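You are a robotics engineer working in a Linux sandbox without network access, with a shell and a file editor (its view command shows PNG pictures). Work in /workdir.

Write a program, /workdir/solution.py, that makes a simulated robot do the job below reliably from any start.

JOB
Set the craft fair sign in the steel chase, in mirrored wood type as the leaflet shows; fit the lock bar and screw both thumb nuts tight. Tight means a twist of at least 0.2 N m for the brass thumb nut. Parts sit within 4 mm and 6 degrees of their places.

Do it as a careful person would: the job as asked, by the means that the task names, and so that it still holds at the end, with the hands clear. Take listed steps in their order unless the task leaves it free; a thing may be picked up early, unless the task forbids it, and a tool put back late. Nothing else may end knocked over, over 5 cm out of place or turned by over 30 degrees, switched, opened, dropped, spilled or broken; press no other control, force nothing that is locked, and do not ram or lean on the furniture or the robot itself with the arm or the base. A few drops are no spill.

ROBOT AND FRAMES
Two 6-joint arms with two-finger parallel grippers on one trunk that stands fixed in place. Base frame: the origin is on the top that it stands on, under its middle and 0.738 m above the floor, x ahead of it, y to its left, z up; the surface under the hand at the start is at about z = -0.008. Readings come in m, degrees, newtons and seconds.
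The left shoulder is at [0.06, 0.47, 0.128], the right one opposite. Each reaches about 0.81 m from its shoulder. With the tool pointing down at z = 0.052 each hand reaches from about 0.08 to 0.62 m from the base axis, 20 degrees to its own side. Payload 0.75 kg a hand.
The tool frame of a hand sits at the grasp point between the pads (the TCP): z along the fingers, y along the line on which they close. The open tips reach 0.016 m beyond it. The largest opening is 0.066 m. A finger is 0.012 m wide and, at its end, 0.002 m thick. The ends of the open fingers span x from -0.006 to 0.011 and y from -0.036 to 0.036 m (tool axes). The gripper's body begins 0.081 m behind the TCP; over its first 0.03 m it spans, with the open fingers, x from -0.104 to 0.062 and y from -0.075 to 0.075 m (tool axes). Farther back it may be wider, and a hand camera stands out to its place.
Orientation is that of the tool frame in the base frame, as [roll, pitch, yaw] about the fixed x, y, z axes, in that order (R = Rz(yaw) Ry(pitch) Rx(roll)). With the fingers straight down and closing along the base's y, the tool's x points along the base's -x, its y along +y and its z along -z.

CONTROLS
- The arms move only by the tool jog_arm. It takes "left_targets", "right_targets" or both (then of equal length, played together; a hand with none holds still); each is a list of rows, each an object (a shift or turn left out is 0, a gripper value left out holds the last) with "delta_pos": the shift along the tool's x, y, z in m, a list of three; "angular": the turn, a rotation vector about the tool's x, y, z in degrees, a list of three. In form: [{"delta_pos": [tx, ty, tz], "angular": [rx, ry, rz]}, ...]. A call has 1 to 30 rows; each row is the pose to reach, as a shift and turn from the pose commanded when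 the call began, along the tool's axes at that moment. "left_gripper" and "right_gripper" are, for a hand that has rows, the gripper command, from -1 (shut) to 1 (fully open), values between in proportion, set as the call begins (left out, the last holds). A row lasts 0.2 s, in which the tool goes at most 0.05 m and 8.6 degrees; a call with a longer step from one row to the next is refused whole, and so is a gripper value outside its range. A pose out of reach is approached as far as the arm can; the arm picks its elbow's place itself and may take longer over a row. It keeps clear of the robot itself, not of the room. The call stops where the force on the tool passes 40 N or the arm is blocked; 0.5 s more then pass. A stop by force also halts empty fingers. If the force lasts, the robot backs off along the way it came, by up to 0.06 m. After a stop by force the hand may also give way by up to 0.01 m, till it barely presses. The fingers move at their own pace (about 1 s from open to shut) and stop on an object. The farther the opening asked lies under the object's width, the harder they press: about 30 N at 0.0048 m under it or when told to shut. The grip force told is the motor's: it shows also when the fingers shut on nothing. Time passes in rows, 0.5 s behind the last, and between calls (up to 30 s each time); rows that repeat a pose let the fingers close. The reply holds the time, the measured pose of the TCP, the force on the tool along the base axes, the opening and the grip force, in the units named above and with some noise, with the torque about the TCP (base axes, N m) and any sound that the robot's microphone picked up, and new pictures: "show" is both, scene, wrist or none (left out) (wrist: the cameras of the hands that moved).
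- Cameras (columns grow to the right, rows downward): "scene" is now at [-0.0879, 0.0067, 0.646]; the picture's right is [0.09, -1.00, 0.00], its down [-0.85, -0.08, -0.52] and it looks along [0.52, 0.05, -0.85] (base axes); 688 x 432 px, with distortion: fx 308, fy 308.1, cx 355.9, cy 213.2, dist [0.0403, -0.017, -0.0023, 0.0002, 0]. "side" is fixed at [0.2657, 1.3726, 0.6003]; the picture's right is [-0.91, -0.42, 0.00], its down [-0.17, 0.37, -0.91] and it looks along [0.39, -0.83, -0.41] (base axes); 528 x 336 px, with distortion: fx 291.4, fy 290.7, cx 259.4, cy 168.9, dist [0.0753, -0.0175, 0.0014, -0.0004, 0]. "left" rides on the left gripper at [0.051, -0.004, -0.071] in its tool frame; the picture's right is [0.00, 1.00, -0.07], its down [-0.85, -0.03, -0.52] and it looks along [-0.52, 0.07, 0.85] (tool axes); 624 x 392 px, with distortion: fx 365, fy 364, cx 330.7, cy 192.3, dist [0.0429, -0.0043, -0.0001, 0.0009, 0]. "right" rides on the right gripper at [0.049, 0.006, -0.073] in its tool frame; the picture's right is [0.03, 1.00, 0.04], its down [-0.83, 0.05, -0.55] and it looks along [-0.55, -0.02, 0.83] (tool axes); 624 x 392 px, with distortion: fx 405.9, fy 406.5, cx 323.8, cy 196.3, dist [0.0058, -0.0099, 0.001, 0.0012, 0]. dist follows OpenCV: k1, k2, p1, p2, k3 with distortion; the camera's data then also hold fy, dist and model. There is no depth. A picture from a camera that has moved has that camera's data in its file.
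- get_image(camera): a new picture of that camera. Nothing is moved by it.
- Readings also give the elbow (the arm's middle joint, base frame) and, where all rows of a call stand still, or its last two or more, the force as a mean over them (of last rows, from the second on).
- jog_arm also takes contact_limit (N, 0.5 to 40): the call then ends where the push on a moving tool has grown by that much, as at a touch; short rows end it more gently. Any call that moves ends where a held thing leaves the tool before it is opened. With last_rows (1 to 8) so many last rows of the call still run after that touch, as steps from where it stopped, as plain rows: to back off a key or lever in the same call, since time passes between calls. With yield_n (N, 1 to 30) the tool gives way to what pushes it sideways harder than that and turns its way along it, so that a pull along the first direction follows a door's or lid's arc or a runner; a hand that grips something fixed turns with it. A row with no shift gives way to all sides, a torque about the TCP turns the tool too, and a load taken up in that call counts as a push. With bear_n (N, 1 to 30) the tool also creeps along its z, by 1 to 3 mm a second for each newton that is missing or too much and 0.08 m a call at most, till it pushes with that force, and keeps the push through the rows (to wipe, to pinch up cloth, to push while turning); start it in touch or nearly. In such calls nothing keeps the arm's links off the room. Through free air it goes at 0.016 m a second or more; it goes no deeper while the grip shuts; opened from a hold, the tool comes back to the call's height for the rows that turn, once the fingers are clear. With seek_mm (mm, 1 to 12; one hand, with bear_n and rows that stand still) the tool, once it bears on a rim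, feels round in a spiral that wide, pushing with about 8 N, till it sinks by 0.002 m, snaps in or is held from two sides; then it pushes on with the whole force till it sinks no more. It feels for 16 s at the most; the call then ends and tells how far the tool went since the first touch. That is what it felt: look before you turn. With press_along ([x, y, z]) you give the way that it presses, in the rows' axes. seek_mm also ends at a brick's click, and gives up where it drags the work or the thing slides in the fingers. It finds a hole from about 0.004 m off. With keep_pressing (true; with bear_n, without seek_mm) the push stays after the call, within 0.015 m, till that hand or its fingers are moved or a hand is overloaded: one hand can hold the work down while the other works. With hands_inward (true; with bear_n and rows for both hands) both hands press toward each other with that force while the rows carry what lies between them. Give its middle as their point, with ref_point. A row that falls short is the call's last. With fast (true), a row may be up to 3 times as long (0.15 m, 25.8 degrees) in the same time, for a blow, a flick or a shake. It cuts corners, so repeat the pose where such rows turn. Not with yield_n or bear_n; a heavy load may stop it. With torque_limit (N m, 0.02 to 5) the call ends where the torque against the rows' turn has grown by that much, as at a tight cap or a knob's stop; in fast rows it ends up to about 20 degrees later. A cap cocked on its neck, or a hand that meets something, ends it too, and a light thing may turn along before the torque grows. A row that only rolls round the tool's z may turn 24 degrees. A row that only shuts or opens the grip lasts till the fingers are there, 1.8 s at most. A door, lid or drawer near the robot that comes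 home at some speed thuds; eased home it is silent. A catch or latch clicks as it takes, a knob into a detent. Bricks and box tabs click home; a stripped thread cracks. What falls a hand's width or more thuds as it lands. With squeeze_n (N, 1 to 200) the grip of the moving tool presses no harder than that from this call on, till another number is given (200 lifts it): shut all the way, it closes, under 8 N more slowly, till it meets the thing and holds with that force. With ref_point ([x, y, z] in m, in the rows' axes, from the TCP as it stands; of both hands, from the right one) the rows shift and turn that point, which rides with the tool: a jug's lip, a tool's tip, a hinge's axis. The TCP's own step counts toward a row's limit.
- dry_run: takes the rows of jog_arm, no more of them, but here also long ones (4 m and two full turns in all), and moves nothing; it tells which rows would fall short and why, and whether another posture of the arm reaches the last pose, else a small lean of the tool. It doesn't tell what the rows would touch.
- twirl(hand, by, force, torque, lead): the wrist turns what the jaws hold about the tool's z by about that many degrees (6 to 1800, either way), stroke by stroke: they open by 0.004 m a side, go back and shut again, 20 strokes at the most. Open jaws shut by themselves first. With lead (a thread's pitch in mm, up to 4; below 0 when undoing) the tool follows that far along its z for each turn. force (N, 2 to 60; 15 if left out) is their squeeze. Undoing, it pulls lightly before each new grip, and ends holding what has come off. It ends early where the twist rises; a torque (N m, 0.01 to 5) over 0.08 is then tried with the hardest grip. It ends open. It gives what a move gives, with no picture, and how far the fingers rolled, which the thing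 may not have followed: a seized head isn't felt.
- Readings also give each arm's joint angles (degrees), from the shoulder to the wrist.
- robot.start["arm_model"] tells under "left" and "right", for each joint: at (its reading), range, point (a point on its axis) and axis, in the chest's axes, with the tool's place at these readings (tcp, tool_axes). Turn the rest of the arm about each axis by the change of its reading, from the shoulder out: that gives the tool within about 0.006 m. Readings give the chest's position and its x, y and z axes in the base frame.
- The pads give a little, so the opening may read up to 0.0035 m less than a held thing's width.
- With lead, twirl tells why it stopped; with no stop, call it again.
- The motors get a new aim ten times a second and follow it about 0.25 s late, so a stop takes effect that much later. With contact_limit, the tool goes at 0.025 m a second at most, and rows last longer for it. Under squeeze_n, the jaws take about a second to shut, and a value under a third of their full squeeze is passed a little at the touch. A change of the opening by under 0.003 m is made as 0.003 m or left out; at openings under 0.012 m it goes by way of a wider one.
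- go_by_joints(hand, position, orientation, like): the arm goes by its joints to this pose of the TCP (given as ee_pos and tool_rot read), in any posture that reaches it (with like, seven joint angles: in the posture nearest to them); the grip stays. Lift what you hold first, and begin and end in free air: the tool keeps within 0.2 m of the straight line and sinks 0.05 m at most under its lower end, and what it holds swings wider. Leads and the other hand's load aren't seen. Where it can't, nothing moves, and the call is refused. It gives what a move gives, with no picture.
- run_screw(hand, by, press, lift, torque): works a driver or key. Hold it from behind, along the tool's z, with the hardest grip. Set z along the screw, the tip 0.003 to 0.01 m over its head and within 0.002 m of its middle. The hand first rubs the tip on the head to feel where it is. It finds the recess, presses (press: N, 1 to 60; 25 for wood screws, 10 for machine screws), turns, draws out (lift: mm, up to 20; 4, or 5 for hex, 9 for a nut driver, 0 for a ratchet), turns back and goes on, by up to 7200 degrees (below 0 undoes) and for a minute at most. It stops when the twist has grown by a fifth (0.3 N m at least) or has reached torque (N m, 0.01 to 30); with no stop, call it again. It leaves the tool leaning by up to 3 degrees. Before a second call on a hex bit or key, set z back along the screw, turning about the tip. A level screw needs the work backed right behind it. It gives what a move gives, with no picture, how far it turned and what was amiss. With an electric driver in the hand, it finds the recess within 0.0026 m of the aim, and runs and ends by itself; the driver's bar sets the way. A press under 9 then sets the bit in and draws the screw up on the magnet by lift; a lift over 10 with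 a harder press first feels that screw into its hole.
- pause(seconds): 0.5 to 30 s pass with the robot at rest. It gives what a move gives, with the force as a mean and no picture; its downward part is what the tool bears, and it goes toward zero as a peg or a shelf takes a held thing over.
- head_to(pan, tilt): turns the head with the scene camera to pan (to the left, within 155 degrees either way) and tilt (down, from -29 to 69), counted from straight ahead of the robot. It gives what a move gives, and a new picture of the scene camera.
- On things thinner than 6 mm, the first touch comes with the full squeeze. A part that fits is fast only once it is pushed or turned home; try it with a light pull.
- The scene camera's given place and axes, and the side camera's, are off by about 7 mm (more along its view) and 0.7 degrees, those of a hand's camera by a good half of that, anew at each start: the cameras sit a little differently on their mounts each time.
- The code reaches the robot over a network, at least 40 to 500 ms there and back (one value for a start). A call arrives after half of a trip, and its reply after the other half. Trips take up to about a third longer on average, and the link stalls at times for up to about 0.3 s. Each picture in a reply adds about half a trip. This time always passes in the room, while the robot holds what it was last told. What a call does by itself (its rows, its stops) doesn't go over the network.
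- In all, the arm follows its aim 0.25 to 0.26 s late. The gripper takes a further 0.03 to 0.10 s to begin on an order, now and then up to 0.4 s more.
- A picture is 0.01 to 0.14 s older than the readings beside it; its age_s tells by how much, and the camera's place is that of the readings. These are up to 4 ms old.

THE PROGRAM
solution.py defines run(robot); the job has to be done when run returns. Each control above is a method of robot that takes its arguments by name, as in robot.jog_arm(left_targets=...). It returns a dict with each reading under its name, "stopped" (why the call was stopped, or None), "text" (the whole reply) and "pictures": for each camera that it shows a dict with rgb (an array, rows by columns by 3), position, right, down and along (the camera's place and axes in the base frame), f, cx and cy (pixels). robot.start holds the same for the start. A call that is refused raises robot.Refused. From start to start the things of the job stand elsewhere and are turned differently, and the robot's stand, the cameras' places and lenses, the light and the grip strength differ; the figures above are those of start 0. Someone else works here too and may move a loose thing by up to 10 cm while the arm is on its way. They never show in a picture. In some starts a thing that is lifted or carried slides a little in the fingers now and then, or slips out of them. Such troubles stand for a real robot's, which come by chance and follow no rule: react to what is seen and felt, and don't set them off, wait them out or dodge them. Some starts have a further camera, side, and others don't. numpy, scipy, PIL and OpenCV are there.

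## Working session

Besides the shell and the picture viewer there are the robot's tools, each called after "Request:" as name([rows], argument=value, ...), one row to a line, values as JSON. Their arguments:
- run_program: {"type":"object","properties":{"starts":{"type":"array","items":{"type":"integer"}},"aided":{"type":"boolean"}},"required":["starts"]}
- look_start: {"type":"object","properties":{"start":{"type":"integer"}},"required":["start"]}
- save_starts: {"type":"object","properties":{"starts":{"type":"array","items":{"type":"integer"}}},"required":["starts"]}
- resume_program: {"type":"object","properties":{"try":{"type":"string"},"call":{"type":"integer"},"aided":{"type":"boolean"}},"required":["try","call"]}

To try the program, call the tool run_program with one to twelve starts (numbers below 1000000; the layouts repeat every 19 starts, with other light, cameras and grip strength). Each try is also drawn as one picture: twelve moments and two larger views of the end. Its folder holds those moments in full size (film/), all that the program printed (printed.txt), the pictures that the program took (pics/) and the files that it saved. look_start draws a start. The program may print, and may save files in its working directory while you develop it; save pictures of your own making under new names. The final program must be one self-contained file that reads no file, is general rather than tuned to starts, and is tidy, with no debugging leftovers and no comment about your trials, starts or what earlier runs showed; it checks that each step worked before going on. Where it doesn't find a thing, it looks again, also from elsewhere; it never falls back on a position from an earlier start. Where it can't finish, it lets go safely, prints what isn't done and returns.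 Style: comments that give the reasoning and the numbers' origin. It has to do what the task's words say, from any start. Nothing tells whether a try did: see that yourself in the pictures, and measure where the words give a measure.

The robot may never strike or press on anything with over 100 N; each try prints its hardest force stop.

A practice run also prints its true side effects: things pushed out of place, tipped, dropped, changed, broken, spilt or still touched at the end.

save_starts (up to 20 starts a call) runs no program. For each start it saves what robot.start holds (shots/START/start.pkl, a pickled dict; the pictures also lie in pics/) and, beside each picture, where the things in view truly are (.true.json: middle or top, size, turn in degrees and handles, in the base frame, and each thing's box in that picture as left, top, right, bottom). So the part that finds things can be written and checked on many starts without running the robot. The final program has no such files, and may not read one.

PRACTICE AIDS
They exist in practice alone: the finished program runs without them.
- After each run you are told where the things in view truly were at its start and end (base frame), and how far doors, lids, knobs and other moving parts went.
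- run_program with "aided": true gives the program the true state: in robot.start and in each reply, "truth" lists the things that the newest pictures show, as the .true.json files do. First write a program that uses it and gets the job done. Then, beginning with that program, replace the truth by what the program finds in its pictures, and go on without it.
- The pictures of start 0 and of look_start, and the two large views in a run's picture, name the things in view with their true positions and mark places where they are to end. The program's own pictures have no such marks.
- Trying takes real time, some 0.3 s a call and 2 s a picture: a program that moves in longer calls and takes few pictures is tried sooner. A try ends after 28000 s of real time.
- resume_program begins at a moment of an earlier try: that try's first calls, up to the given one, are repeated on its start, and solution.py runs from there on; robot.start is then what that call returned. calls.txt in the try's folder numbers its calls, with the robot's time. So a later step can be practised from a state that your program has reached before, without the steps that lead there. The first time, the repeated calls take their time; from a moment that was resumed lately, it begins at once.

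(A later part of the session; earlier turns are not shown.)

```bash
cd /workdir && cat src/65_bench.py src/90_run.py; cut -c1-250 runs/027_start25/notes.txt | sed -n '250,330p'
```

```text
# ------------------------------------------------------------------------------------------------
# What lies where, and where there is room for a hand
# ------------------------------------------------------------------------------------------------


@functools.cache
def hand_points(opening):
    """Points on a hand in its tool frame, and the distance that each should keep from things."""
    fingers = []
    for depth in (0, 4, 8, 14, 22, 32, 45, 60):
        back, out = depth * INNER_EDGE, depth * OUTER_EDGE
        finger = lattice((PAD_X[0] + back[0], opening / 2, TIP - depth),
                         (PAD_X[1] + out[0], opening / 2 + TIP_THICKNESS + out[1], TIP - depth), 4 + depth / 5)
        fingers += [finger, finger * (1, -1, 1)]
    # The gripper's body as the robot's description gives it, the camera and the wrist.
    bulk = [lattice((-104, -75, -111), (62, 75, -81), 30), lattice((35, -22, -80), (68, 22, -64), 22),
            lattice((-35, -35, -230), (35, 35, -140), 45)]
    points = np.vstack(fingers + bulk)
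    return points, np.clip(0.08 * (TIP - points[:, 2]), 0, 8)


def surroundings(points, base):
    """How far points are from all that isn't a part, given the pose of the robot's base frame."""
    far = 2000
    robot = carry(inverse(base), points)
    pole = norm(robot[:, :2], axis=1)
    mirrored = np.c_[robot[:, 0] - 60, abs(robot[:, 1]) - 470, robot[:, 2]]
    waist = norm(mirrored[:, :2], axis=1)
    return np.min([
        points[:, 2] - TABLE,
        box_distance(points, np.r_[-BOARD, -far], np.r_[BOARD, 0]),
        # The leaflet stands 15 mm or more behind the board and leans back by 33 degrees.
        np.maximum(0.85 * (BOARD[0] + 15 - points[:, 0]) + 0.52 * (points[:, 2] - TABLE), abs(points[:, 1]) - 300),
        # Other people's things, up to 100 mm high, may lie beyond the board's right end.
        np.maximum(0.8 * (points[:, 1] + BOARD[1] + 50) + 0.6 * (points[:, 2] - TABLE), points[:, 2] - 90),
        # The head's pole and its foot; each arm's plate, foot and shoulder. These are as large as
        # dry_run shows that the robot keeps clear of them.
        pole - 40, np.maximum(pole - 62, robot[:, 2] - 70),
        box_distance(mirrored, np.array([-far, -106, -far]), np.array([112, 106, 6])),
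        np.maximum(waist - 113, robot[:, 2] - 88), np.maximum(waist - 55, robot[:, 2] - 200)], axis=0)


def slot(index):
    """A block's place in the chase's frame, with the line packed against its first end."""
    along = SLOT_END - sum(BLOCK_WIDTHS[sign] for sign in LINE[:index]) - BLOCK_WIDTHS[LINE[index]] / 2
    return np.array([RAIL_FACE - BLOCK_LENGTH / 2, along, PLATE_TOP])


class Bench:
    """The parts where they were last seen."""

    def __init__(self):
        self.parts = []
        # The tool's poses at which a grip has failed.
        self.misses = []

    def of(self, *shapes):
        return [part for part in self.parts if part.shape in shapes]

    @property
    def blocks(self):
        return self.of(*BLOCKS.values())

    @property
    def chase(self):
        return self.of(CHASE)[0]

    @property
    def scale(self):
        return self.chase.scale

    def in_chase(self, nominal):
        """The pose at a place of the chase, with the chase's axes."""
        return frame(self.chase.pose[:3, :3], self.chase.point(nominal))

    def place(self, index):
        """The pose of a block in the line: its top points to the rail."""
        return self.in_chase(slot(index)) @ turn(Z, -90)

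    def off_place(self, block, index):
        """How far a block is from a place in the line: mm along the chase's axes, and degrees."""
        place = self.place(index)
        degrees = min(apart(place @ turn(Z, way), block.pose)[1] for way in block.shape.ways)
        return np.r_[gap(place, block.pose)[:3] @ self.chase.pose[:3, :3], degrees]

    def block_in(self, index):
        """The block that stands in a place of the line, if the right one does, near enough to be pushed home."""
        blocks = self.of(BLOCKS[LINE[index]])
        return next((block for block in blocks if (abs(self.off_place(block, index)) < (6, 6, 2, 10)).all()), None)

    @property
    def line(self):
        return [self.block_in(index) for index in range(len(LINE))]

    def stud_top(self, side):
        return self.chase.point((STUD_X, side * STUD_Y, STUD_TOP))

    def sits_on(self, nut, side):
        offset = nut.pose[:3, 3] - self.stud_top(side)
        return nut.shape is NUT and norm(offset[:2]) < 4 and offset[2] < -1.5

    def nut_on(self, side):
        return next((part for part in self.parts if self.sits_on(part, side)), None)

    def distance(self, points, base, ignore=()):
        near = [part for part in self.parts if part not in ignore and part.distance(points[0]) < 220]
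        return np.min([surroundings(points, base), *(part.distance(points) for part in near)], axis=0)

    def room(self, arm, tool, opening, ignore=()):
        """How many mm a hand has to spare at a pose."""
        points, margins = hand_points(round(opening))
        return (self.distance(carry(tool, points), arm.locator.base, ignore) - margins).min()

    def reachable(self, arm, tool, opening, ignore=(), room=0):
        """Whether a hand can get to a pose. Where it has failed twice, something unseen is in the way."""
        return (joint_room(arm.rough_joints(tool)) > 0 and self.room(arm, tool, opening, ignore) > room
                and sum(max(apart(tool, missed)) < 6 for missed in self.misses) < 2)

    def note(self, part):
        """Takes a part in, in place of what was thought to lie on its spot."""
        self.parts = [other for other in self.parts if other.shape is CHASE or part.distance(other.middle) > 0] + [part]

    def strike(self, part):
        self.parts = [other for other in self.parts if other is not part]

    def note_small_parts(self, views, base):
        """Takes in the blocks and nuts that pictures show, and strikes blocks that they show to be gone.

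        What has been fitted is known from closer looks, so it is left as it is.
        """
        fitted = list(filter(None, [*self.line, self.nut_on(1), self.nut_on(-1)]))
        for block in self.blocks:
            scores = readings(block, views)
            if block not in fitted and scores and scores[-1] < 0.4:
                self.strike(block)
        for part in find_nuts(views, self.scale) + find_blocks(views, self.scale):
            if surroundings(part.middle[None], base) > 0 and all(other.distance(part.middle) > 0 for other in fitted):
                self.note(part)

        def vacant(spot):
            return self.distance(np.array([spot + 15 * Z]), base) > 4

        for sign, shape in BLOCKS.items():
            if len(views) > 1 and len(self.of(shape)) < LINE.count(sign):
                self.parts += filter(None, [find_unread(views, shape, self.scale, vacant)])

    def recheck(self, part, view):
        """Measures a part anew in a close picture. If it isn't where it was, it is struck."""
        found = None
        if isinstance(part.shape, Block) and part.lean < 8 and self.chase.distance(part.pose[:3, 3]) < 3:
            found = seen_in_line(part, view)
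        for side in (1, -1):
            if self.sits_on(part, side):
                found = seen_on_stud(part, self.stud_top(side), view)
        if not found:
            reach = norm(part.middle - view.eye)
            view = without(view, [block for block in self.blocks if norm(block.middle - view.eye) < reach], 0)
            found = seen_again(part, view)
            found = found and levelled(found, view)
        self.strike(part)
        if found:
            part.pose = found.pose
            self.note(part)
        return bool(found)

    def move_chase(self, pose):
        """Gives the chase a new pose. What stands in it goes along; all these parts are returned."""
        change = pose @ inverse(self.chase.pose)
        inside = [part for part in self.parts if self.chase.distance(part.pose[:3, 3]) < 3]
        for part in inside:
            part.pose = change @ part.pose
        return inside

    def fit_chase(self, views, *limits, held=()):
        others = [part for part in (*self.parts, *held) if part is not self.chase]
        views = [without(view, others, 2) for view in views]
        return fit(self.chase, views, *limits), sum(len(self.chase.outline(view)[0]) for view in views)

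    def recheck_chase(self, view, *held):
        """Measures the chase anew in a close picture. Its edges may be faint, so only a small shift is believed."""
        found, points = self.fit_chase([view], (1.5, 1.5, 0, 0, 0, 0.2, 0), held=held)
        note('  chase', six(gap(self.chase.pose, found.pose))[[0, 1, 5]], found.support, points)  #DEV
        if found.support > 0.6:
            self.move_chase(found.pose)
        elif found.support < 0.3 and points > 40:
            raise Stuck("the chase is not where it was seen")

    def refind_chase(self, views):
        """Measures the chase anew in pictures of its whole length, as it may have been pushed."""
        found = best(self.fit_chase(views, LYING, reaches)[0] for reaches in ((3, 2, 1, 0.7), (10, 7, 4, 2, 1, 0.7)))
        note('  whole chase', six(gap(self.chase.pose, found.pose))[[0, 1, 5]], found.support)  #DEV
        if found.support < 0.5:
            raise Stuck("the chase is not where it was seen")
        self.move_chase(found.pose)


def without(view, parts, margin):
    """The view with some parts, and a margin in mm round them, taken out of its free area."""
    view = copy.copy(view)
    view.free = view.free.copy()
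    for part in parts:
        low, high = part.shape.boxes[0]
        points = part.point(lattice(low - margin, high + margin, 40))
        points = points[(points - view.eye) @ view.camera[:3, 2] > 20]
        if len(points):
            cv2.fillConvexPoly(view.free, cv2.convexHull(view.project(points).astype(np.int32)), 0)
    return view
# ------------------------------------------------------------------------------------------------
# The job
# ------------------------------------------------------------------------------------------------


def lock_up(shop, tight):
    """Does all that is still to be done, in the leaflet's order. Tight lists the finished studs."""
    for attempt in itertools.count():
        if bar_fitted(shop.bench):
            break
        if attempt == 7:
            raise Stuck("the lock bar would not go on the studs")
        # A bar that didn't go on may have pushed the type, so that is looked over before each try.
        set_line(shop)
        fit_bar(shop)
        put_away(shop)
    for side in (1, -1):
        if side not in tight:
            screw_nut(shop, side)
            tight.append(side)


def work(shop, tight):
    """What seems impossible may be down to a mistaken look, so it gets two fresh starts."""
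    for fresh_starts in (2, 1, 0):
        try:
            shop.survey()
            return lock_up(shop, tight)
        except Stuck as trouble:
            note('STUCK', trouble)  #DEV
            if not fresh_starts:
                raise trouble
            put_away(shop)


def run(robot):
    shop, tight = Shop(robot), []
    try:
        work(shop, tight)
        print("The sign is set, the lock bar is on and both thumb nuts are tight.")
    except (Stuck, robot.Refused) as trouble:
        bench = shop.bench
        placed, bar = (sum(map(bool, bench.line)), bar_fitted(bench)) if bench.of(CHASE) else (0, False)
        print(f"Not done: {trouble}. {len(LINE) - placed} of {len(LINE)} blocks are not set, "
              f"the lock bar is {'on' if bar else 'not on'}, and {2 - len(tight)} of 2 thumb nuts are not tight.")
    with contextlib.suppress(robot.Refused):
        put_away(shop)
        for arm in shop.arms:
            shop.park(arm)
517   home [-0.38 -1.59 -1.2 ] [0.8, -4.8, 10.3]
520   chase [-0.09 -0.14 -0.03] 0.81 161
520   placed True [-0.21 -1.12 -0.   -0.   -0.   -0.18]
520   off 5 [-0.77 -0.22 -0.    0.27] [-0.89 -0.31 -0.    0.22] [-0.03 -0.98 -0.    0.15]
526   whole chase [ 0.15 -0.03 -0.03] 0.89
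526 inspected [-0.62 -0.14 -0.    0.22] [-0.84 -0.24 -0.    0.2 ] [-0.91 -0.42 -0.    0.27] [-0.96 -0.53 -0.    0.18] [-1.06 -0.33 -0.    0.21] [-0.31 -0.84 -0.    0.02] [-0.36 -2.36 -0.    0.23] [-0.8  -2.63 -0.    0.01] [-0.57 -2.82  0.    0.05] [-
526 move flower [-27.  14.  20.] 0 left True [-26.  15.   9.] tilt 0 0
528   chase [-0.1   0.19  0.03] 0.78 160
530   down [-0.43  1.02 -1.18]
531   shut -1.0 [-0.37  0.72 -1.4 ] 30.2
532   home [-0.27 -1.07 -1.08] [-2.4, -1.5, 5.4]
535   chase [ 0.01 -0.05 -0.02] 0.82 146
535   placed True [-0.43 -1.82 -0.   -0.   -0.   -0.26]
535   off 4 [-1.02 -0.13 -0.    0.05] [-0.65 -0.41 -0.    0.03] [-0.3  -1.8  -0.    0.24]
541   whole chase [ 0.09 -0.12 -0.02] 0.90
541 inspected [-0.68 -0.08 -0.    0.03] [-0.99 -0.2  -0.    0.06] [-1.13 -0.37 -0.    0.02] [-0.83 -0.48 -0.    0.07] [-0.44 -1.57 -0.    0.19] [-0.33 -1.72 -0.    0.27] [-0.37 -2.39 -0.    0.19] [-0.78 -2.6  -0.    0.01] [-0.56 -2.79  0.    0.01] [-
541 move letter A [-23.  65.  20.] 0 left True [-22.  65.   9.] tilt 0 0
543   chase [-0.07  0.01  0.  ] 0.76 131
545   down [-1.18 -0.49 -1.61]
548   shut -1.1 [ 0.68  0.39 -1.74] 30.1
549   home [-0.18 -0.48 -1.83] [-2.3, -0.7, 9.3]
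552   chase [0.04 0.06 0.03] 0.74 112
552   placed True [-0.45 -1.1  -0.   -0.   -0.    0.06]
552   off 2 [-0.15 -0.05 -0.    0.06] [-0.19 -0.17 -0.    0.05] [-0.36 -1.2  -0.    0.03]
558   whole chase [ 0.04 -0.07 -0.03] 0.89
558 inspected [-0.42 -0.11 -0.    0.05] [-0.55 -0.2  -0.    0.06] [-0.41 -1.26 -0.    0.01] [-0.73 -1.37 -0.    0.04] [-0.41 -1.61 -0.    0.16] [-0.32 -1.71 -0.    0.27] [-0.37 -2.36 -0.    0.17] [-0.81 -2.64 -0.    0.08] [-0.56 -2.8   0.    0.07] [-
563   end [-0.07  0.5  -0.99  0.06 -0.28 -0.06] 0.97
564   end [ 0.03 -0.39 -0.67  0.23 -0.03 -0.01] 0.99
566   down [-0.59  1.14 -1.23] [-0.45  0.65  1.47]
568   shut -0.5 [ 0.38 -0.34 -1.43] 29.7 -0.5 [-0.   -0.25 -0.19] 29.8
571   held [ 0.41 -0.01 -1.21 -0.09  0.35 -0.02] 0.87
571   chase [-0.24 -0.04  0.03] 0.96 22
572   held [-0.01 -0.01 -0.   -0.02  0.32  0.16] 0.93
572   chase [0.25 0.01 0.02] 0.99 19
574   held [ 0.07  0.03 -0.05 -0.13 -0.01 -0.03] 0.88
574   chase [-0.12 -0.07  0.02] 0.93 18
575   held [-0.04  0.04  0.05 -0.25  0.01  0.11] 0.93
575   chase [0.06 0.06 0.01] 0.98 15
580   over stud [-0.3   0.9   1.39] [-0.2  -0.3   2.44]
581   on stud [-0.41  0.94 -6.17] [ 0.45 -0.08 -4.53]
582   held [ 0.08 -0.01 -0.05 -0.16  0.31  0.04] 0.86
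582   chase [ 0.08 -0.03  0.02] 0.96 16
583   held [ 0.01  0.04 -0.07 -0.45 -0.7  -0.08] 0.96
583   chase [0. 0. 0.] 0 8
584   down [-0.13  0.82  7.25] [-0.3   0.24  8.38]
587   chase [ 0.07 -0.02  0.02] 0.77 52
587   seated [-0.23  0.2   0.68  0.12 -0.35  0.01] 0.57
588   chase [-0.22 -0.01 -0.02] 0.89 44
588   seated [-0.09  0.26  0.04 -0.49 -0.09 -0.01] 0.67
588 move thumb nut [102. -10.   8.] 0 left True [-43. 161.  27.] tilt 0 0
594   down [0.   0.84 0.05]
595   shut -0.3 [-0.58  1.18 -1.35] 30.6
598   held [ 0.54  0.02 -0.9  -0.08 -0.32  0.  ] 0.90
598   chase [0.17 0.02 0.01] 0.82 50
600   held [ 0.17  0.05 -0.16 -0.23  0.21 -0.  ] 0.90
600   chase [ 0.03 -0.06  0.02] 0.71 39
604   over stud [0.01 0.11 1.96]
605   on stud [-0.09  0.03 -3.52]
606   held [ 0.36  0.02 -0.12 -0.13 -0.72  0.  ] 0.88
606   chase [-0.19  0.03  0.06] 0.62 35
609   chase [0.08 0.04 0.04] 0.85 43
609   placed True [  0.03   0.01   0.92  -0.04   0.02 -45.25]
611   chase [-0.1   0.1   0.01] 0.95 28
613   chase [ 0.14  0.03 -0.04] 0.85 26
613   nut [-0.03 -0.01] 7.70 0.06
618   stroke -150.06 0.03 [1.0, -2.0, 1.8] [ 0.44 -0.46 -3.61]
621   chase [ 0.01  0.   -0.01] 0.77 15
621   nut [-0.06 -0.05] 6.98 0.10
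629   stroke -151.08 -0.03 [1.2, -1.7, 1.3] [ 2.   -0.45 -2.51]
632   chase [ 0.06 -0.03  0.  ] 0.91 16
632   nut [-0.08  0.01] 6.19 0.05
636   stroke -150.93 0.08 [-1.8, -1.0, 6.3] [-0.58 -0.15 -4.09]
639   chase [-0.26  0.08  0.02] 0.86 16
639   nut [0.14 0.  ] 5.36 0.17
644   stroke -150.20 0.06 [1.7, -1.7, 1.6] [ 0.28 -0.47 -2.62]
647   chase [ 0.02 -0.02 -0.  ] 0.79 15
647   nut [ 0.11 -0.02] 4.66 0.17
651   stroke -150.84 0.09 [0.3, 0.8, 5.3] [-0.35 -0.08 -4.75]
654   chase [-0.03  0.    0.  ] 0.84 15
654   nut [ 0.14 -0.  ] 3.87 0.18
659   stroke -150.64 -0.01 [3.7, -3.5, 1.2] [ 1.54 -0.34 -2.14]
```

```bash
cd /workdir && cat src/80_bar.py src/85_nuts.py src/60_arm.py src/00_header.py; cat dev/rec.py dev/ed.py
```

```text
# ------------------------------------------------------------------------------------------------
# Fitting the lock bar
# ------------------------------------------------------------------------------------------------

# Each hand takes the bar at one hole, so that its camera sees that hole and the chase round its
# stud. The fingertips are this high up the bar.
BAR_GRIP = 4
# Between the bar and the end blocks there is no room for a finger. So the bar is let go this high
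# over the plate, with the studs right through it, and slides down the rest of the way.
BAR_DROP = RAIL_TOP - PLATE_TOP - BAR_GRIP + 2.5


def bar_seat(bench):
    return Part(BAR, bench.in_chase((STUD_X, 0, PLATE_TOP)), bench.scale)


def bar_end(bar, arm):
    """The bar with its origin at the hole on an arm's side, and y pointing out along it."""
    ends = (bar.pose @ turn(Z, way) @ shift(0, bar.scale * STUD_Y, 0) for way in (0, 180))
    return Part(BAR_END, max(ends, key=lambda end: arm.side * end[1, 3]), bar.scale)


def end_move(bench, arm, end):
    """The best way for a hand to take its end of the bar to its stud, if there is one."""
    seat = bar_end(bar_seat(bench), arm)
    tools = (tool_at(end.point((BAR_GRIP + abs(tilt) / 20) * Z), -end.pose[:3, 0], tilt) for tilt in (0, 10, -10, 20, -20))
    moves = [Move(arm, end, tool, end.scale * 2 * BAR_HALF[0], seat.pose, bench.chase) for tool in tools]
    return min((move for move in moves if move.possible(bench, move.tool, bench.of(BAR))
                and move.possible(bench, move.there((BAR_DROP + 1) * Z), bench.of(BAR))), key=lambda move: move.cost, default=None)


def bar_moves(bench, arms, bar):
    """A move for each hand, if the bar lies flat and about along the chase, and both can get at it."""
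    if bar.lean > 8 or abs(bar.pose[:3, 1] @ bench.chase.pose[:3, 1]) < np.cos(25 * DEGREE):
        return None
    moves = [end_move(bench, arm, bar_end(bar, arm)) for arm in arms]
    return moves if all(moves) else None


def bar_fitted(bench):
    return any(norm(bar.middle - bar_seat(bench).middle) < 2 for bar in bench.of(BAR))


def approach_bar(shop, moves):
    """Brings both hands over the bar and gives their moves from a close look; None if it is gone."""
    # From their parking places the hands can't cross.
    for arm in shop.arms:
        shop.park(arm)
    for move in moves:
        shop.move(move.arm, backed_off(move.tool), FULL_OPENING)
    closer = []
    for move in moves:
        view = move.arm.look()
        end = seen_again(move.part, view)
        note('  end', end and six(gap(move.part.pose, end.pose)), end and end.support)  #DEV
        closer.append(end and end_move(shop.bench, move.arm, levelled(end, view)))
    return closer if all(closer) else None


def thread_bar(shop, moves):
    """Carries the gripped bar over the studs and lowers it onto them; False if that fails."""
    rig, rise = shop.rig, shop.bench.scale * (STUD_TOP - PLATE_TOP)
    if not (rig.glide({move.arm: [above(move.tool), move.there((rise + 20) * Z)] for move in moves})
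            and all(check_grip(shop, move) for move in moves) and slip_on(shop, moves, rise, 5)):
        return False
    rig.glide({move.arm: [move.there(BAR_DROP * Z)] for move in moves}, 2)
    note('  down', *[m.error for m in moves])  #DEV
    return all(move.error[2] < BAR_DROP + 4 for move in moves)


def bar_height(shop, move):
    """How far one end of the bar on the studs is over the plate; None if it isn't there."""
    view = move.arm.look()
    shop.bench.recheck_chase(view, bar_seat(shop.bench))
    seat = bar_end(bar_seat(shop.bench), move.arm)
    end = best(fit(replace(seat, pose=moved(seat.pose, height * Z)), [view], ON_STUD) for height in range(0, 25, 4))
    note('  seated', six(gap(seat.pose, end.pose)), end.support)  #DEV
    return end.pose[2, 3] - seat.pose[2, 3] if end.support > 0.5 else None


def press_bar(shop, moves):
    """Presses down a bar that hangs on the studs, with shut fingers 22 mm inside each stud."""
    ends = {move.arm: bar_end(bar_seat(shop.bench), move.arm) for move in moves}
    tools = {move.arm: move.there(ends[move.arm].point((-2, -22, BAR_TOP - BAR_GRIP - 3)) - move.target[:3, 3]) for move in moves}
    shop.rig.grip(shop.arms, 0)
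    shop.rig.glide({arm: [above(tool), tool] for arm, tool in tools.items()}, 3)
    shop.rig.glide({arm: [above(tool)] for arm, tool in tools.items()})
    shop.rig.grip(shop.arms, FULL_OPENING)


def fit_bar(shop):
    """Takes the next step toward having the bar on the studs."""
    bench = shop.bench
    if not bench.of(BAR):
        bench.parts += filter(None, [shop.search(lambda views: find_bar(views, bench.scale), shop.last_spot)])
    if not bench.of(BAR):
        raise Stuck("the lock bar was not found")
    bar = bench.of(BAR)[0]

    def both_hands(on, part):
        return bar_moves(on, shop.arms, part)

    if not (moves := both_hands(bench, bar)):
        if move := approach(shop, bar, lambda: staging_move(shop, bar, bar_seat(bench).middle, both_hands)):
            stage(shop, move)
        return
    moves = approach_bar(shop, moves)
    bench.strike(bar)
    if moves and take(shop, *moves) and thread_bar(shop, moves):
        let_go(shop, *moves)
        for _ in range(3):
            heights = [bar_height(shop, move) for move in moves]
            if None in heights:
                break
            if max(heights) < 2:
                bench.note(bar_seat(bench))
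                break
            press_bar(shop, moves)
# ------------------------------------------------------------------------------------------------
# Screwing on the thumb nuts
# ------------------------------------------------------------------------------------------------

# The fingertips are this high up the nut, which is knurled from 4 mm up.
NUT_GRIP = 4
# The nut drops this far over the stud before its thread takes. From there it has some seven turns
# to go, of a mm each.
THREAD_START = 4.2
# The hand rolls from -175 to 175 degrees.
STROKE = 300
# The twist is read from the wrist's motor, with up to 0.09 N m of friction and 0.04 of noise in it.
# So a nut is turned to FIRM if the fingers hold that much, and at TIGHT it has the 0.2 N m asked for.
FIRM, TIGHT = 0.42, 0.33


def nut_tool(nut, yaw):
    """The tool on a nut. The nut has to be on the tool's axis, about which it will turn."""
    return shift(*nut.pose[:3, 3]) @ shift(0, 0, NUT_GRIP + TIP) @ turn(Z, yaw) @ TOOL_DOWN


def nut_move(bench, arms, nut, side):
    """The best way to take a nut straight onto a stud, if there is one."""
    if nut.lean > 8:
        return None
    # Over the stud the camera is to be on the inner side, from where it sees the end of the chase.
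    inward = -side * bench.chase.pose[:3, 1]
    moves = []
    for arm, yaw in itertools.product(arms, range(0, 360, 20)):
        axes = spin(Z * (np.arctan2(inward[1], inward[0]) + (180 - yaw) * DEGREE)) @ aligned(nut.pose, nut.pose[:3, 2], Z)[:3, :3]
        target = frame(axes, bench.stud_top(side) - THREAD_START * Z)
        moves.append(Move(arm, nut, nut_tool(nut, yaw), nut.scale * NUT_WIDTH, target, bench.chase))
    moves.sort(key=lambda move: move.cost)
    return next((move for move in moves if move.possible(bench, move.tool) and move.possible(bench, move.there())), None)


def put_nut_on(shop, side):
    """Takes the next step toward having a nut on a stud."""
    bench, top = shop.bench, shop.bench.stud_top(side)

    def loose(_views=()):
        likeliest = sorted(bench.of(NUT), key=lambda nut: nut.support)[-2:]
        return [nut for nut in likeliest if not bench.sits_on(nut, -side)]

    if not shop.search(loose, shop.last_spot):
        raise Stuck("a thumb nut was not found")
    if bench.nut_on(side):
        return
    nut = look_closer(shop, min(loose(), key=lambda nut: norm(nut.middle - top) - norm(nut.middle - bench.stud_top(-side))))
    move = nut and fetch(shop, nut, top, lambda on, part: nut_move(on, shop.arms, part, side))
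    if move and bring(shop, move) and slip_on(shop, [move], THREAD_START, THREAD_START):
        release(shop, move)


def roll(arm, degrees, step, **options):
    """Rolls the hand by up to step degrees a row; False if it is stopped."""
    count = int(abs(degrees) / step) + 1
    return arm.rig.jog({arm: [arm.command @ turn(Z, degrees * (row + 1) / count) for row in range(count)]}, **options)


def pull_tight(move):
    """Turns the gripped nut about its own axis in small steps; gives the greatest twist that was read."""
    arm, most = move.arm, 0
    axis = shift(*carry(inverse(move.tool), move.part.middle))
    start = (arm.pose @ axis)[:2, 3]
    for _ in range(9):
        turned = arm.rig.jog({arm: [arm.command @ axis @ turn(Z, 5) @ inverse(axis)]})
        twist = arm.rig.reply[f"{arm.name}_moment"][2]
        most = max(most, twist)
        note('  twist', arm.rig.reply[f"{arm.name}_moment"][2], 'lag', 0.152 * abs(arm.linkage.joints(arm.command)[5] - arm.joints[5]), (arm.pose @ axis)[:2, 3] - start, arm.opening)  #DEV
        # Fingers that slip on the knurl lose their twist and soon roll off the nut.
        slips = most > TIGHT and twist < most - 0.06 or norm((arm.pose @ axis)[:2, 3] - start) > 2
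        if not turned or most >= FIRM or slips:
            break
    return most


def screw_down(shop, side):
    """Runs the nut on a stud down, stroke by stroke, and tightens it; True if it is tight."""
    rig, bench, nut = shop.rig, shop.bench, shop.bench.nut_on(side)
    arm = min(shop.arms, key=lambda arm: arm.stretch(nut.middle))
    wound_back = STROKE / 2 + arm.linkage.sense * arm.joints_for(nut_tool(nut, 0))[5]
    move = Move(arm, nut, nut_tool(nut, wound_back), nut.scale * NUT_WIDTH)
    shop.travel(arm, above(move.tool), move.opening)

    def nut_seen():
        view = arm.look()
        bench.recheck_chase(view)
        return bench.recheck(nut, view) and bench.sits_on(nut, side)

    if not nut_seen():
        return False
    arm.glide(nut_tool(nut, wound_back), pace=4)
    bears, twists = False, []
    for _ in range(20):
        before = copy.copy(nut)
        if not nut_seen():
            # From so close too little of the chase shows. The next look from above decides.
            bench.note(before)
            break
        height = nut.pose[2, 3] - bench.scale * (PLATE_TOP + BAR_TOP)
        note('  nut', nut.pose[:2, 3] - bench.stud_top(side)[:2], height, nut.lean)  #DEV
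        # The middle of the pads, which hold best there, is not on the axis of the hand.
        move.tool = nut_tool(nut, wound_back) @ shift(-PAD_MIDDLE * bears, 0, 0)
        rig.settle({arm: move.tool}, 0.8, 2, 3)
        rig.grip([arm], 0)
        if not move.holds:
            break
        if bears:
            twists.append(pull_tight(move) if height < 2.5 else 0)
            bears = twists[-1] > 0.2
            if twists[-1] >= FIRM or len(twists) > 2 and max(twists) >= TIGHT:
                break
        else:
            # A light push makes the thread take.
            arm.follow([arm.joints_for(moved(arm.pose, -1.5 * Z))])
            bears = not roll(arm, STROKE, 10.1, torque_limit=0.12)
            note('  stroke', arm.joints[5], rig.reply[f"{arm.name}_moment"][2], rig.reply[f"{arm.name}_ft_force"], six(gap(move.tool, arm.pose))[:3])  #DEV
        rig.grip([arm], move.opening)
        roll(arm, -STROKE / 2 - arm.linkage.sense * arm.joints[5], 23)
    let_go(shop, move)
    return max(twists, default=0) >= TIGHT


def screw_nut(shop, side):
    for _ in range(12):
        if shop.bench.nut_on(side):
            tight = screw_down(shop, side)
            # The twist may have turned the chase.
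            inspect_line(shop)
            if tight:
                return
        else:
            put_nut_on(shop, side)
            if shop.held:
                put_away(shop)
                inspect_line(shop)
    raise Stuck("a thumb nut would not go on tight")
# ------------------------------------------------------------------------------------------------
# Moving the arms
# ------------------------------------------------------------------------------------------------

FULL_OPENING = 66
FINGERTIP = np.array([PAD_MIDDLE, 0, TIP])
TOOL_DOWN = turn(Y, 180)


class Stuck(Exception):
    """The job can't go on; the message tells what isn't done."""


class Rig:
    """The robot and its newest readings. Its moves are for one arm or for both together."""

    def __init__(self, robot):
        self.robot, self.reply = robot, robot.start
        self.arms = [Arm(self, "left", 1), Arm(self, "right", -1)]

    def call(self, control, **arguments):
        self.reply = getattr(self.robot, control)(**arguments)
        return self.reply

    def jog(self, commands, opening=None, **options):
        """Plays each arm's commanded poses; False if the robot stopped short."""
        count = max(map(len, commands.values()))
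        for first in range(0, count, 30):
            arguments = {}
            for arm, poses in commands.items():
                poses = (poses + count * poses[-1:])[first:min(first + 30, count)]
                steps = [gap(np.eye(4), inverse(arm.command) @ pose) for pose in poses]
                arguments[f"{arm.name}_targets"] = [
                    {"delta_pos": (step[:3] / 1000).tolist(), "angular": (step[3:] / DEGREE).tolist()} for step in steps]
                if opening is not None:
                    arguments[f"{arm.name}_gripper"] = float(2 * opening / FULL_OPENING - 1)
                arm.command = poses[-1]
            reply = self.call("jog_arm", **arguments, **options)
            if reply["stopped"] or "out of reach" in reply["text"]:
                for arm in self.arms if reply["stopped"] else commands:
                    arm.lose_command()
                return False
        return True

    def grip(self, arms, opening):
        """Sets the fingers and waits for them: at times they begin only when the call is over."""
        for _ in range(4):
            self.jog({arm: 2 * arm.at_rest() for arm in arms}, opening)
            if all(abs(arm.opening - opening) < 3 if opening else arm.squeezes for arm in arms):
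                break

    def glide(self, routes, pace=6, **options):
        """Moves each hand along straight lines through its true poses, at about so many mm a row."""
        routes = {arm: [arm.reading, *map(arm.locator.reading_for, poses)] for arm, poses in routes.items()}
        paths = {arm: [] for arm in routes}
        for legs in zip(*map(itertools.pairwise, routes.values())):
            shares = eased(3 + max(max(np.multiply(apart(*leg), (1, 3))) for leg in legs) / pace)
            for arm, (start, end) in zip(routes, legs):
                paths[arm] += [arm.linkage.joints(nudge(start, share * gap(start, end))) for share in shares]
        return self.jog({arm: arm.commands(path) for arm, path in paths.items()}, **options)

    def settle(self, targets, level, over=1.2, under=1.2):
        """Brings the fingertips to within so many mm beside, over and under their places at the targets."""
        for _ in range(5):
            goals = {arm: arm.correction(target, level, over, under) for arm, target in targets.items()}
            commands = {arm: arm.commands([arm.joints_for(goal)]) for arm, goal in goals.items() if goal is not None}
            if not commands or not self.jog(commands):
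                break


def eased(count):
    """Shares of a way for so many rows, with a soft start and end."""
    time = np.arange(1, int(count) + 1) / int(count)
    return time**2 * (3 - 2 * time)


class Arm:
    """Moves a hand to true poses. Rows count from the commanded pose, so that is kept track of."""

    def __init__(self, rig, name, side):
        self.rig, self.name, self.side = rig, name, side
        self.linkage = Linkage(side)
        self.locator = Locator(self.linkage)
        self.command, self.in_step = self.reading, False

    @property
    def reading(self):
        axes = Rotation.from_euler("xyz", self.rig.reply[f"{self.name}_tool_rot"], degrees=True).as_matrix()
        return frame(axes, 1000 * np.array(self.rig.reply[f"{self.name}_ee_pos"]))

    @property
    def joints(self):
        return self.linkage.joints(self.reading)

    @property
    def pose(self):
        return self.locator.true_pose(self.reading)

    @property
    def opening(self):
        return 1000 * self.rig.reply[f"{self.name}_width"]

    @property
    def squeezes(self):
        # The full grip is about 30 N.
        return self.rig.reply[f"{self.name}_grasp_force"] > 18

    def joints_for(self, pose):
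        return self.linkage.joints(self.locator.reading_for(pose))

    def rough_joints(self, pose):
        """Good to some degrees, which the joint limits allow for, and quick enough for planning."""
        return self.linkage.joints(inverse(self.locator.base) @ pose)

    def stretch(self, points):
        return norm((points - carry(self.locator.base, self.linkage.shoulder))[..., :2], axis=-1)

    def lose_command(self):
        """After a stop both arms are commanded to where they are; after a row out of reach, roughly so."""
        self.command, self.in_step = self.reading, False

    def regain_command(self):
        """A move by joints sets the command outright. It needs free air."""
        if not self.in_step:
            turned = Rotation.from_matrix(self.command[:3, :3]).as_euler("xyz", degrees=True)
            with contextlib.suppress(self.rig.robot.Refused):
                self.rig.call("go_by_joints", hand=self.name, position=(self.command[:3, 3] / 1000).tolist(),
                              orientation=turned.tolist(), like=np.insert(self.joints, 2, 0).tolist())
                self.in_step = True

    def commands(self, path):
        """The commanded poses that take the joints along a path, ahead of it by sag and friction."""
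        at, poses = self.joints, [self.command]
        aim = at - self.linkage.friction(at)[0]
        for goal in path:
            sag, trail = self.linkage.friction(goal)
            way = np.sign(goal - at) * (abs(goal - at) > 0.05)
            lead = goal - sag + way * trail
            if len(path) == 1:
                # A correction: a joint that stuck short needs its command moved on in any case.
                lead = way * np.maximum(way * lead, way * (self.linkage.joints(self.command) + goal - at))
            aim, at = np.where(way, lead, aim), np.where(way, goal, at)
            last, step = poses[-1], gap(poses[-1], self.linkage.tool(aim))
            rows = int(max(norm(step[:3]) / 48, norm(step[3:]) / DEGREE / 8.3)) + 1
            poses += [nudge(last, step * (row + 1) / rows) for row in range(rows)]
        return poses[1:]

    def at_rest(self):
        """The command that just bears the arm's weight. A joint left straining at its friction creeps."""
        return self.commands([self.joints])

    def swing(self, goal, outward=0, upward=0):
        """The joints' path to a goal, even in reach and height but for a bulge of so many mm."""
        start, shoulder = self.joints, self.linkage.shoulder
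        ends = np.array([self.linkage.tool(joints)[:3, 3] - shoulder for joints in (start, goal)])
        length = norm(ends[1] - ends[0]) + 2 * (outward + upward)
        path = []
        for share in eased(4 + max(length / 22, abs(goal - start).max() / 5, (ends[0] - ends[1])[2] / 12)):
            pose, bulge = self.linkage.tool(start + share * (goal - start)), np.sin(np.pi * share)
            reach = np.interp(share, (0, 1), norm(ends[:, :2], axis=1)) + bulge * outward
            height = np.interp(share, (0, 1), ends[:, 2]) + bulge * upward
            pose[:3, 3] = shoulder + reach * unit((pose[:3, 3] - shoulder) * (1, 1, 0)) + height * Z
            path.append(self.linkage.joints(pose))
        return path

    def correction(self, target, level, over, under):
        """The pose to aim at so that the fingertips get to their place; None if they are there.

        The joints stick and slip by a fifth of a degree, which is 2 mm from the shoulder but a
        third of that from the wrist. So the wrist takes up what is left.
        """
        pose = self.pose
        tip, wrist = carry(pose, FINGERTIP), carry(pose, -HAND * Z)
        error = carry(target, FINGERTIP) - tip
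        if not -over < error[2] < under:
            return target
        target, error = moved(target, -error[2] * Z), error * (1, 1, 0)
        twist = gap(pose, target)[3:] @ pose[:3, 2] / DEGREE
        if norm(error) < level and abs(twist) < 1:
            return None
        if norm(error) > 3.5:
            return target
        return aligned(pose @ shift(0, 0, -HAND), tip - wrist, tip + error - wrist) @ shift(0, 0, HAND) @ turn(Z, twist)

    def follow(self, path, **options):
        return self.rig.jog({self: self.commands(path)}, **options)

    def glide(self, *targets, **options):
        return self.rig.glide({self: targets}, **options)

    def picture(self):
        self.rig.jog({self: self.at_rest()}, show="wrist")
        return View(self.rig.reply["pictures"][self.name], self.reading, self.opening)

    def look(self):
        view = self.picture()
        self.locator.locate(view)
        return view
"""Sets the craft fair sign: ten blocks of wood type, the lock bar and two thumb nuts.

The arms' readings are off by millimetres and degrees, the line of type has 3 mm of play and the
bar 0.3 mm. So all is measured with the hands' cameras against the grid printed on the work board:
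each picture tells where the hand truly is, and outlines fitted to the pictures tell where the
parts are, on the bench and in the fingers.

Lengths are in mm and poses are 4 x 4 matrices. Unless told otherwise they are in the board's
frame: origin in the middle of its top, x away from the robot, y to the left, z up.
"""

import contextlib
import copy
import functools
import itertools
from dataclasses import dataclass, field, replace

import cv2
import numpy as np
from scipy.ndimage import gaussian_filter1d
from scipy.spatial.transform import Rotation
# ---- development only: records every call for offline replay
import pickle as _pickle, traceback as _traceback, time as _time
np.set_printoptions(precision=2,suppress=True,linewidth=200)
_SHOP=[];_init=Shop.__init__
def _i2(s,r): _init(s,r);_SHOP[:]=[s]
Shop.__init__=_i2
def snapshot(shop):
    return ([(getattr(p.shape,'sign',p.shape.name),p.pose.copy(),p.scale,p.support) for p in shop.bench.parts],
            [(a.locator.state.copy(),copy.copy(a.locator.covariance),a.locator.mount,a.locator.last_reading) for a in shop.arms],
            [(a.command,a.in_step,a in shop.parked) for a in shop.arms])
class Recorder:
    def __init__(s,robot):
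        s.robot=robot;s.start=robot.start;s.Refused=robot.Refused;s.f=open('rec.pkl','wb');s.n=0;s.put('start',{},robot.start)
    def put(s,name,kw,r):
        if isinstance(r,dict):
            r=dict(r);r['pictures']={k:{**p,'rgb':cv2.imencode('.png',p['rgb'])[1]} for k,p in (r.get('pictures') or {}).items() if k in('left','right')}
            r['snap']=snapshot(_SHOP[0]) if _SHOP else None
        _pickle.dump((name,kw,r),s.f);s.f.flush()
    def __getattr__(s,name):
        def f(**kw):
            s.n+=1
            if s.n>globals().get('CALL_LIMIT',1100): raise _Enough
            try: r=getattr(s.robot,name)(**kw)
            except s.robot.Refused as e: s.put(name,kw,str(e));note('REFUSED',name,str(e)[:200]);raise
            s.put(name,kw,r);s.t=r.get('time',0)
            extra=[l for l in r['text'].split('\n') if not l.startswith(('time','left_','right_','chest','head pan','left joints','right joints','picture','image','stops so far'))]
            if r.get('stopped') or extra: note('  >',name,' / '.join(extra)[:600] or r['stopped'])
            return r
        return f
class _Enough(BaseException): pass
_REC=[];_LOG=[]
def note(*a):
    _LOG[0].write(f'{_REC[0].n} '+' '.join('%.2f'%x if isinstance(x,float) else str(x) for x in a)+'\n');_LOG[0].flush()
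def six(d): return np.round(np.r_[d[:3],d[3:6]/DEGREE],2)
def recorded(main):
    def run(robot):
        _REC[:]=[Recorder(robot)];_LOG[:]=[open('notes.txt','w')];t=_time.time()
        try: main(_REC[0])
        except _Enough: print('call limit')
        except Exception: note(_traceback.format_exc());raise
        finally:
            if _SHOP: _pickle.dump(snapshot(_SHOP[0]),open('last.pkl','wb'))
            note('end: sim',_REC[0].__dict__.get('t'),'real',_time.time()-t,'cpu',_time.process_time())
    return run
def restore(shop,snap,cmds=None):
    b=shop.bench
    for k,pose,sc,su in snap[0]:
        b.parts.append(Part({'chase':CHASE,'lock bar':BAR,'thumb nut':NUT,**BLOCKS}[k],pose.copy(),sc,su))
    for a,l in zip(shop.arms,snap[1]): a.locator.state,a.locator.covariance,a.locator.mount,a.locator.last_reading=copy.deepcopy(l);a.locator.calibrated=True
    for a,(c,i,p) in zip(shop.arms,cmds or snap[2]):
        a.command,a.in_step=c,i
        if p: shop.parked.add(a)
run=recorded(run)
def sub(f,a,b):
    import glob;f=glob.glob(f'/workdir/src/{f}*')[0] if '/' not in f else f
    s=open(f).read(); assert s.count(a)==1,(f,a,s.count(a)); open(f,'w').write(s.replace(a,b))
def between(f,a,b,new):
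    import glob;f=glob.glob(f'/workdir/src/{f}*')[0] if '/' not in f else f
    s=open(f).read(); i=s.index(a); j=s.index(b,i) if b else len(s); open(f,'w').write(s[:i]+new+s[j:])
```

```bash
cd /workdir && for s in 26 27 28; do echo == $s; grep -aE " move |WAY|GONE|MISS|search|inspected" runs/027_start$s/notes.txt | cut -c1-110; done
```

```text
== 26
42 move letter R [ -39. -274.   11.] 0 right False [ 37. -44.   0.] tilt 0 0
54 move letter R [ 37. -45.  11.] 0 left True [-40. 112.   9.] tilt 0 0
70 move letter I [-51. 385.  11.] 0 left True [-39.  92.   9.] tilt 0 0
85 move letter A [  69. -249.   11.] 0 right True [-39.  71.   9.] tilt 20 20
111 move letter F [-182. -101.    6.] 30 right False [ 37. -30.   0.] tilt 13 17
123 move letter F [ 38. -29.  11.] 0 left True [-40.  46.   9.] tilt 0 0
138 move flower [-92. 410.  11.] 0 left True [-40.  19.   9.] tilt 0 0
153 move letter T [-123.  344.   11.] 0 left True [-39.  -8.   9.] tilt 0 0
168 move letter F [ 62. 318.  11.] 0 left True [-40. -31.   9.] tilt 0 0
182 move letter A [ -37. -392.   11.] 0 right True [-40. -56.   9.] tilt 0 0
197 move letter R [  33. -360.   11.] 0 right True [-40. -84.   9.] tilt 0 0
211 move letter C [-48. 264.  11.] 0 left True [ -40. -110.    9.] tilt 10 10
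228 move letter A [-41. -56.  20.] 0 left True [-39. -56.   9.] tilt 0 0
238 move letter T [-41.  -8.  20.] 0 left True [-39.  -9.   9.] tilt 0 0
248 move flower [-40.  19.  20.] 0 left True [-39.  19.   9.] tilt 0 0
257 move letter A [-41.  70.  20.] 0 left True [-39.  71.   9.] tilt 0 0
266 move letter F [-41.  45.  20.] 0 left True [-39.  46.   9.] tilt 0 0
275 move letter F [-41. -30.  20.] 0 left True [-39. -30.   9.] tilt 0 0
284 move letter R [-41. -83.  20.] 0 right True [-39. -83.   9.] tilt 0 0
301 inspected [-0.26 -0.16 -0.    0.16] [-0.16 -0.24 -0.    0.12] [-0.24 -0.41 -0.    0.06] [-0.19 -0.52 -0.  
331 move thumb nut [125.  93.   8.] 0 left True [-69. 165.  27.] tilt 0 0
441 inspected [-0.36 -0.13 -0.    0.03] [-0.28 -0.25 -0.    0.03] [-0.49 -0.38 -0.    0.09] [-0.42 -0.52 -0.  
441 move thumb nut [  80. -117.    8.] 0 right True [ -69. -165.   27.] tilt 0 0
545 inspected [ 0.12 -0.4  -0.    0.  ] [ 0.21 -0.49 -0.    0.06] [ 0.1  -0.63 -0.    0.09] [ 0.2  -0.72 -0.  
== 27
44 move letter R [ -94. -313.   12.] 0 right False [-140. -237.    0.] tilt 0 0
56 move letter R [-140. -238.   12.] 0 left True [-46. 120.   9.] tilt 20 20
72 move letter I [-39. 372.  12.] 0 left True [-42. 100.   9.] tilt 0 0
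87 move letter A [-125.  228.   12.] 0 left True [-39.  78.   9.] tilt 0 0
102 move letter F [ 51. 294.  12.] 0 left True [-35.  53.   9.] tilt 0 0
117 move flower [-156. -336.   12.] 0 right False [-140. -237.    0.] tilt 0 0
131 move flower [-140. -238.   12.] 0 left True [-31.  26.   9.] tilt 20 20
149 move letter T [-115.  406.   12.] 0 left True [-26.  -2.   9.] tilt 0 0
165 move letter F [  29. -278.   12.] 0 right True [-23. -24.   9.] tilt 10 10
181 move letter A [  19. -346.   12.] 0 right True [-19. -49.   9.] tilt 10 10
195 move letter R [ -73. -379.   12.] 0 right True [-15. -78.   9.] tilt 0 0
209 move letter C [-89. 287.  12.] 0 left True [ -11. -105.    9.] tilt 0 0
234 inspected [-0.77 -0.02 -0.    0.12] [-0.98 -0.07 -0.    0.05] [-1.23 -0.24 -0.    0.19] [-1.35 -0.21 -0.  
234 move letter A [-40.  78.  21.] 0 left True [-39.  78.   9.] tilt 0 0
243 move letter F [-36.  53.  21.] 0 left True [-35.  53.   9.] tilt 0 0
253 move letter A [-41.  78.  21.] 0 left True [-39.  79.   9.] tilt 0 0
263 move flower [-32.  26.  21.] 0 left True [-30.  26.   9.] tilt 0 0
272 move letter T [-28.  -2.  21.] 0 left True [-26.  -2.   9.] tilt 0 0
281 move letter F [-25. -25.  21.] 0 left True [-23. -24.   9.] tilt 0 0
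290 move letter A [-20. -50.  21.] 0 left True [-19. -50.   9.] tilt 0 0
306 inspected [-0.73 -0.08 -0.    0.05] [-0.72 -0.13 -0.    0.09] [-0.69 -0.28 -0.    0.  ] [-0.63 -0.17 -0.  
335 move thumb nut [44. 66.  8.] 0 left True [-84. 171.  28.] tilt 0 0
436 inspected [-0.08 -0.04 -0.    0.08] [-0.17 -0.1  -0.    0.18] [-0.18 -0.24 -0.    0.05] [-0.15 -0.22 -0.  
436 move thumb nut [ 111. -157.    8.] 0 right False [  52. -222.    0.] tilt 13 13
450 move thumb nut [  51. -223.    8.] 0 right True [ -32. -166.   28.] tilt 0 0
574 inspected [-0.01  0.05 -0.    0.2 ] [-0.1  -0.06 -0.    0.13] [-0.11 -0.21 -0.    0.08] [-0.12 -0.22 -0.  
== 28
48 search [114.  12.   0.]
50 search [102. 100.   0.]
50 move letter R [-116. -227.   11.] 0 right False [ 37. -44.   0.] tilt 0 0
64 move letter R [ 38. -43.  11.] 0 left True [-40. 109.   9.] tilt 0 0
83 move letter I [-110.  418.   11.] 0 left True [-39.  90.   9.] tilt 0 0
97 move letter A [  63. -311.   11.] 0 right True [-39.  69.   9.] tilt 20 20
118 IN THE WAY letter A
118 move letter A [-39.  68.  20.] 0 left False [37. 74.  0.] tilt 0 0
132 move letter I [-39.  88.  22.] 6 left True [-39.  90.   9.] tilt 2 5
141 move letter A [37. 76. 11.] 0 left True [-40.  69.   9.] tilt 0 0
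155 move letter F [-25. 314.  11.] 0 left True [-40.  45.   9.] tilt 0 0
169 move flower [-20. 411.  11.] 0 left True [-40.  19.   9.] tilt 0 0
184 move letter T [-89. 279.  11.] 0 left True [-40.  -8.   9.] tilt 0 0
199 move letter F [  -4. -287.   11.] 0 right True [-40. -29.   9.] tilt 0 0
220 move letter A [-143. -385.   11.] 0 right True [-39. -54.   9.] tilt 0 0
235 move letter R [  37. -379.   11.] 0 right True [-40. -82.   9.] tilt 0 0
250 move letter C [-147.  327.   11.] 0 left True [ -40. -106.    9.] tilt 10 10
267 move letter R [-41. -83.  20.] 0 right True [-40. -82.   9.] tilt 0 0
284 inspected [-0.53 -0.18 -0.    0.04] [-0.81 -0.29 -0.    0.05] [-1.14 -0.39  0.    0.14] [-1.25 -0.47 -0.  
284 move letter A [-41.  68.  20.] 0 left True [-39.  69.   9.] tilt 0 0
293 move letter F [-41.  44.  20.] 0 left True [-39.  44.   9.] tilt 0 0
302 move flower [-41.  18.  20.] 0 left True [-39.  18.   9.] tilt 0 0
311 move letter F [-40. -30.  20.] 0 left True [-39. -30.   9.] tilt 0 0
323 move letter T [-41.  -8.  20.] 0 left True [-39.  -8.   9.] tilt 0 0
332 move letter F [-41.  44.  20.] 0 left True [-39.  45.   9.] tilt 0 0
341 move letter A [-41.  69.  20.] 0 left True [-39.  69.   9.] tilt 0 0
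352 move letter F [-40.  43.  20.] 0 left True [-39.  44.   9.] tilt 0 0
367 inspected [-0.37 -0.25 -0.    0.01] [-0.28 -0.34 -0.    0.18] [-0.43 -0.53  0.    0.04] [-0.22 -0.56 -0.  
396 move thumb nut [ 96. 131.   7.] 0 left True [-69. 162.  27.] tilt 0 0
492 inspected [-0.22 -0.18 -0.    0.06] [-0.2  -0.28 -0.    0.02] [-0.3  -0.45  0.    0.02] [-0.13 -0.47 -0.  
492 move thumb nut [ 36. -97.   7.] 0 right True [ -68. -162.   27.] tilt 0 0
598 inspected [ 0.01 -0.13 -0.    0.16] [ 0.02 -0.22 -0.    0.04] [-0.14 -0.38  0.    0.05] [-0.03 -0.45 -0.  
```

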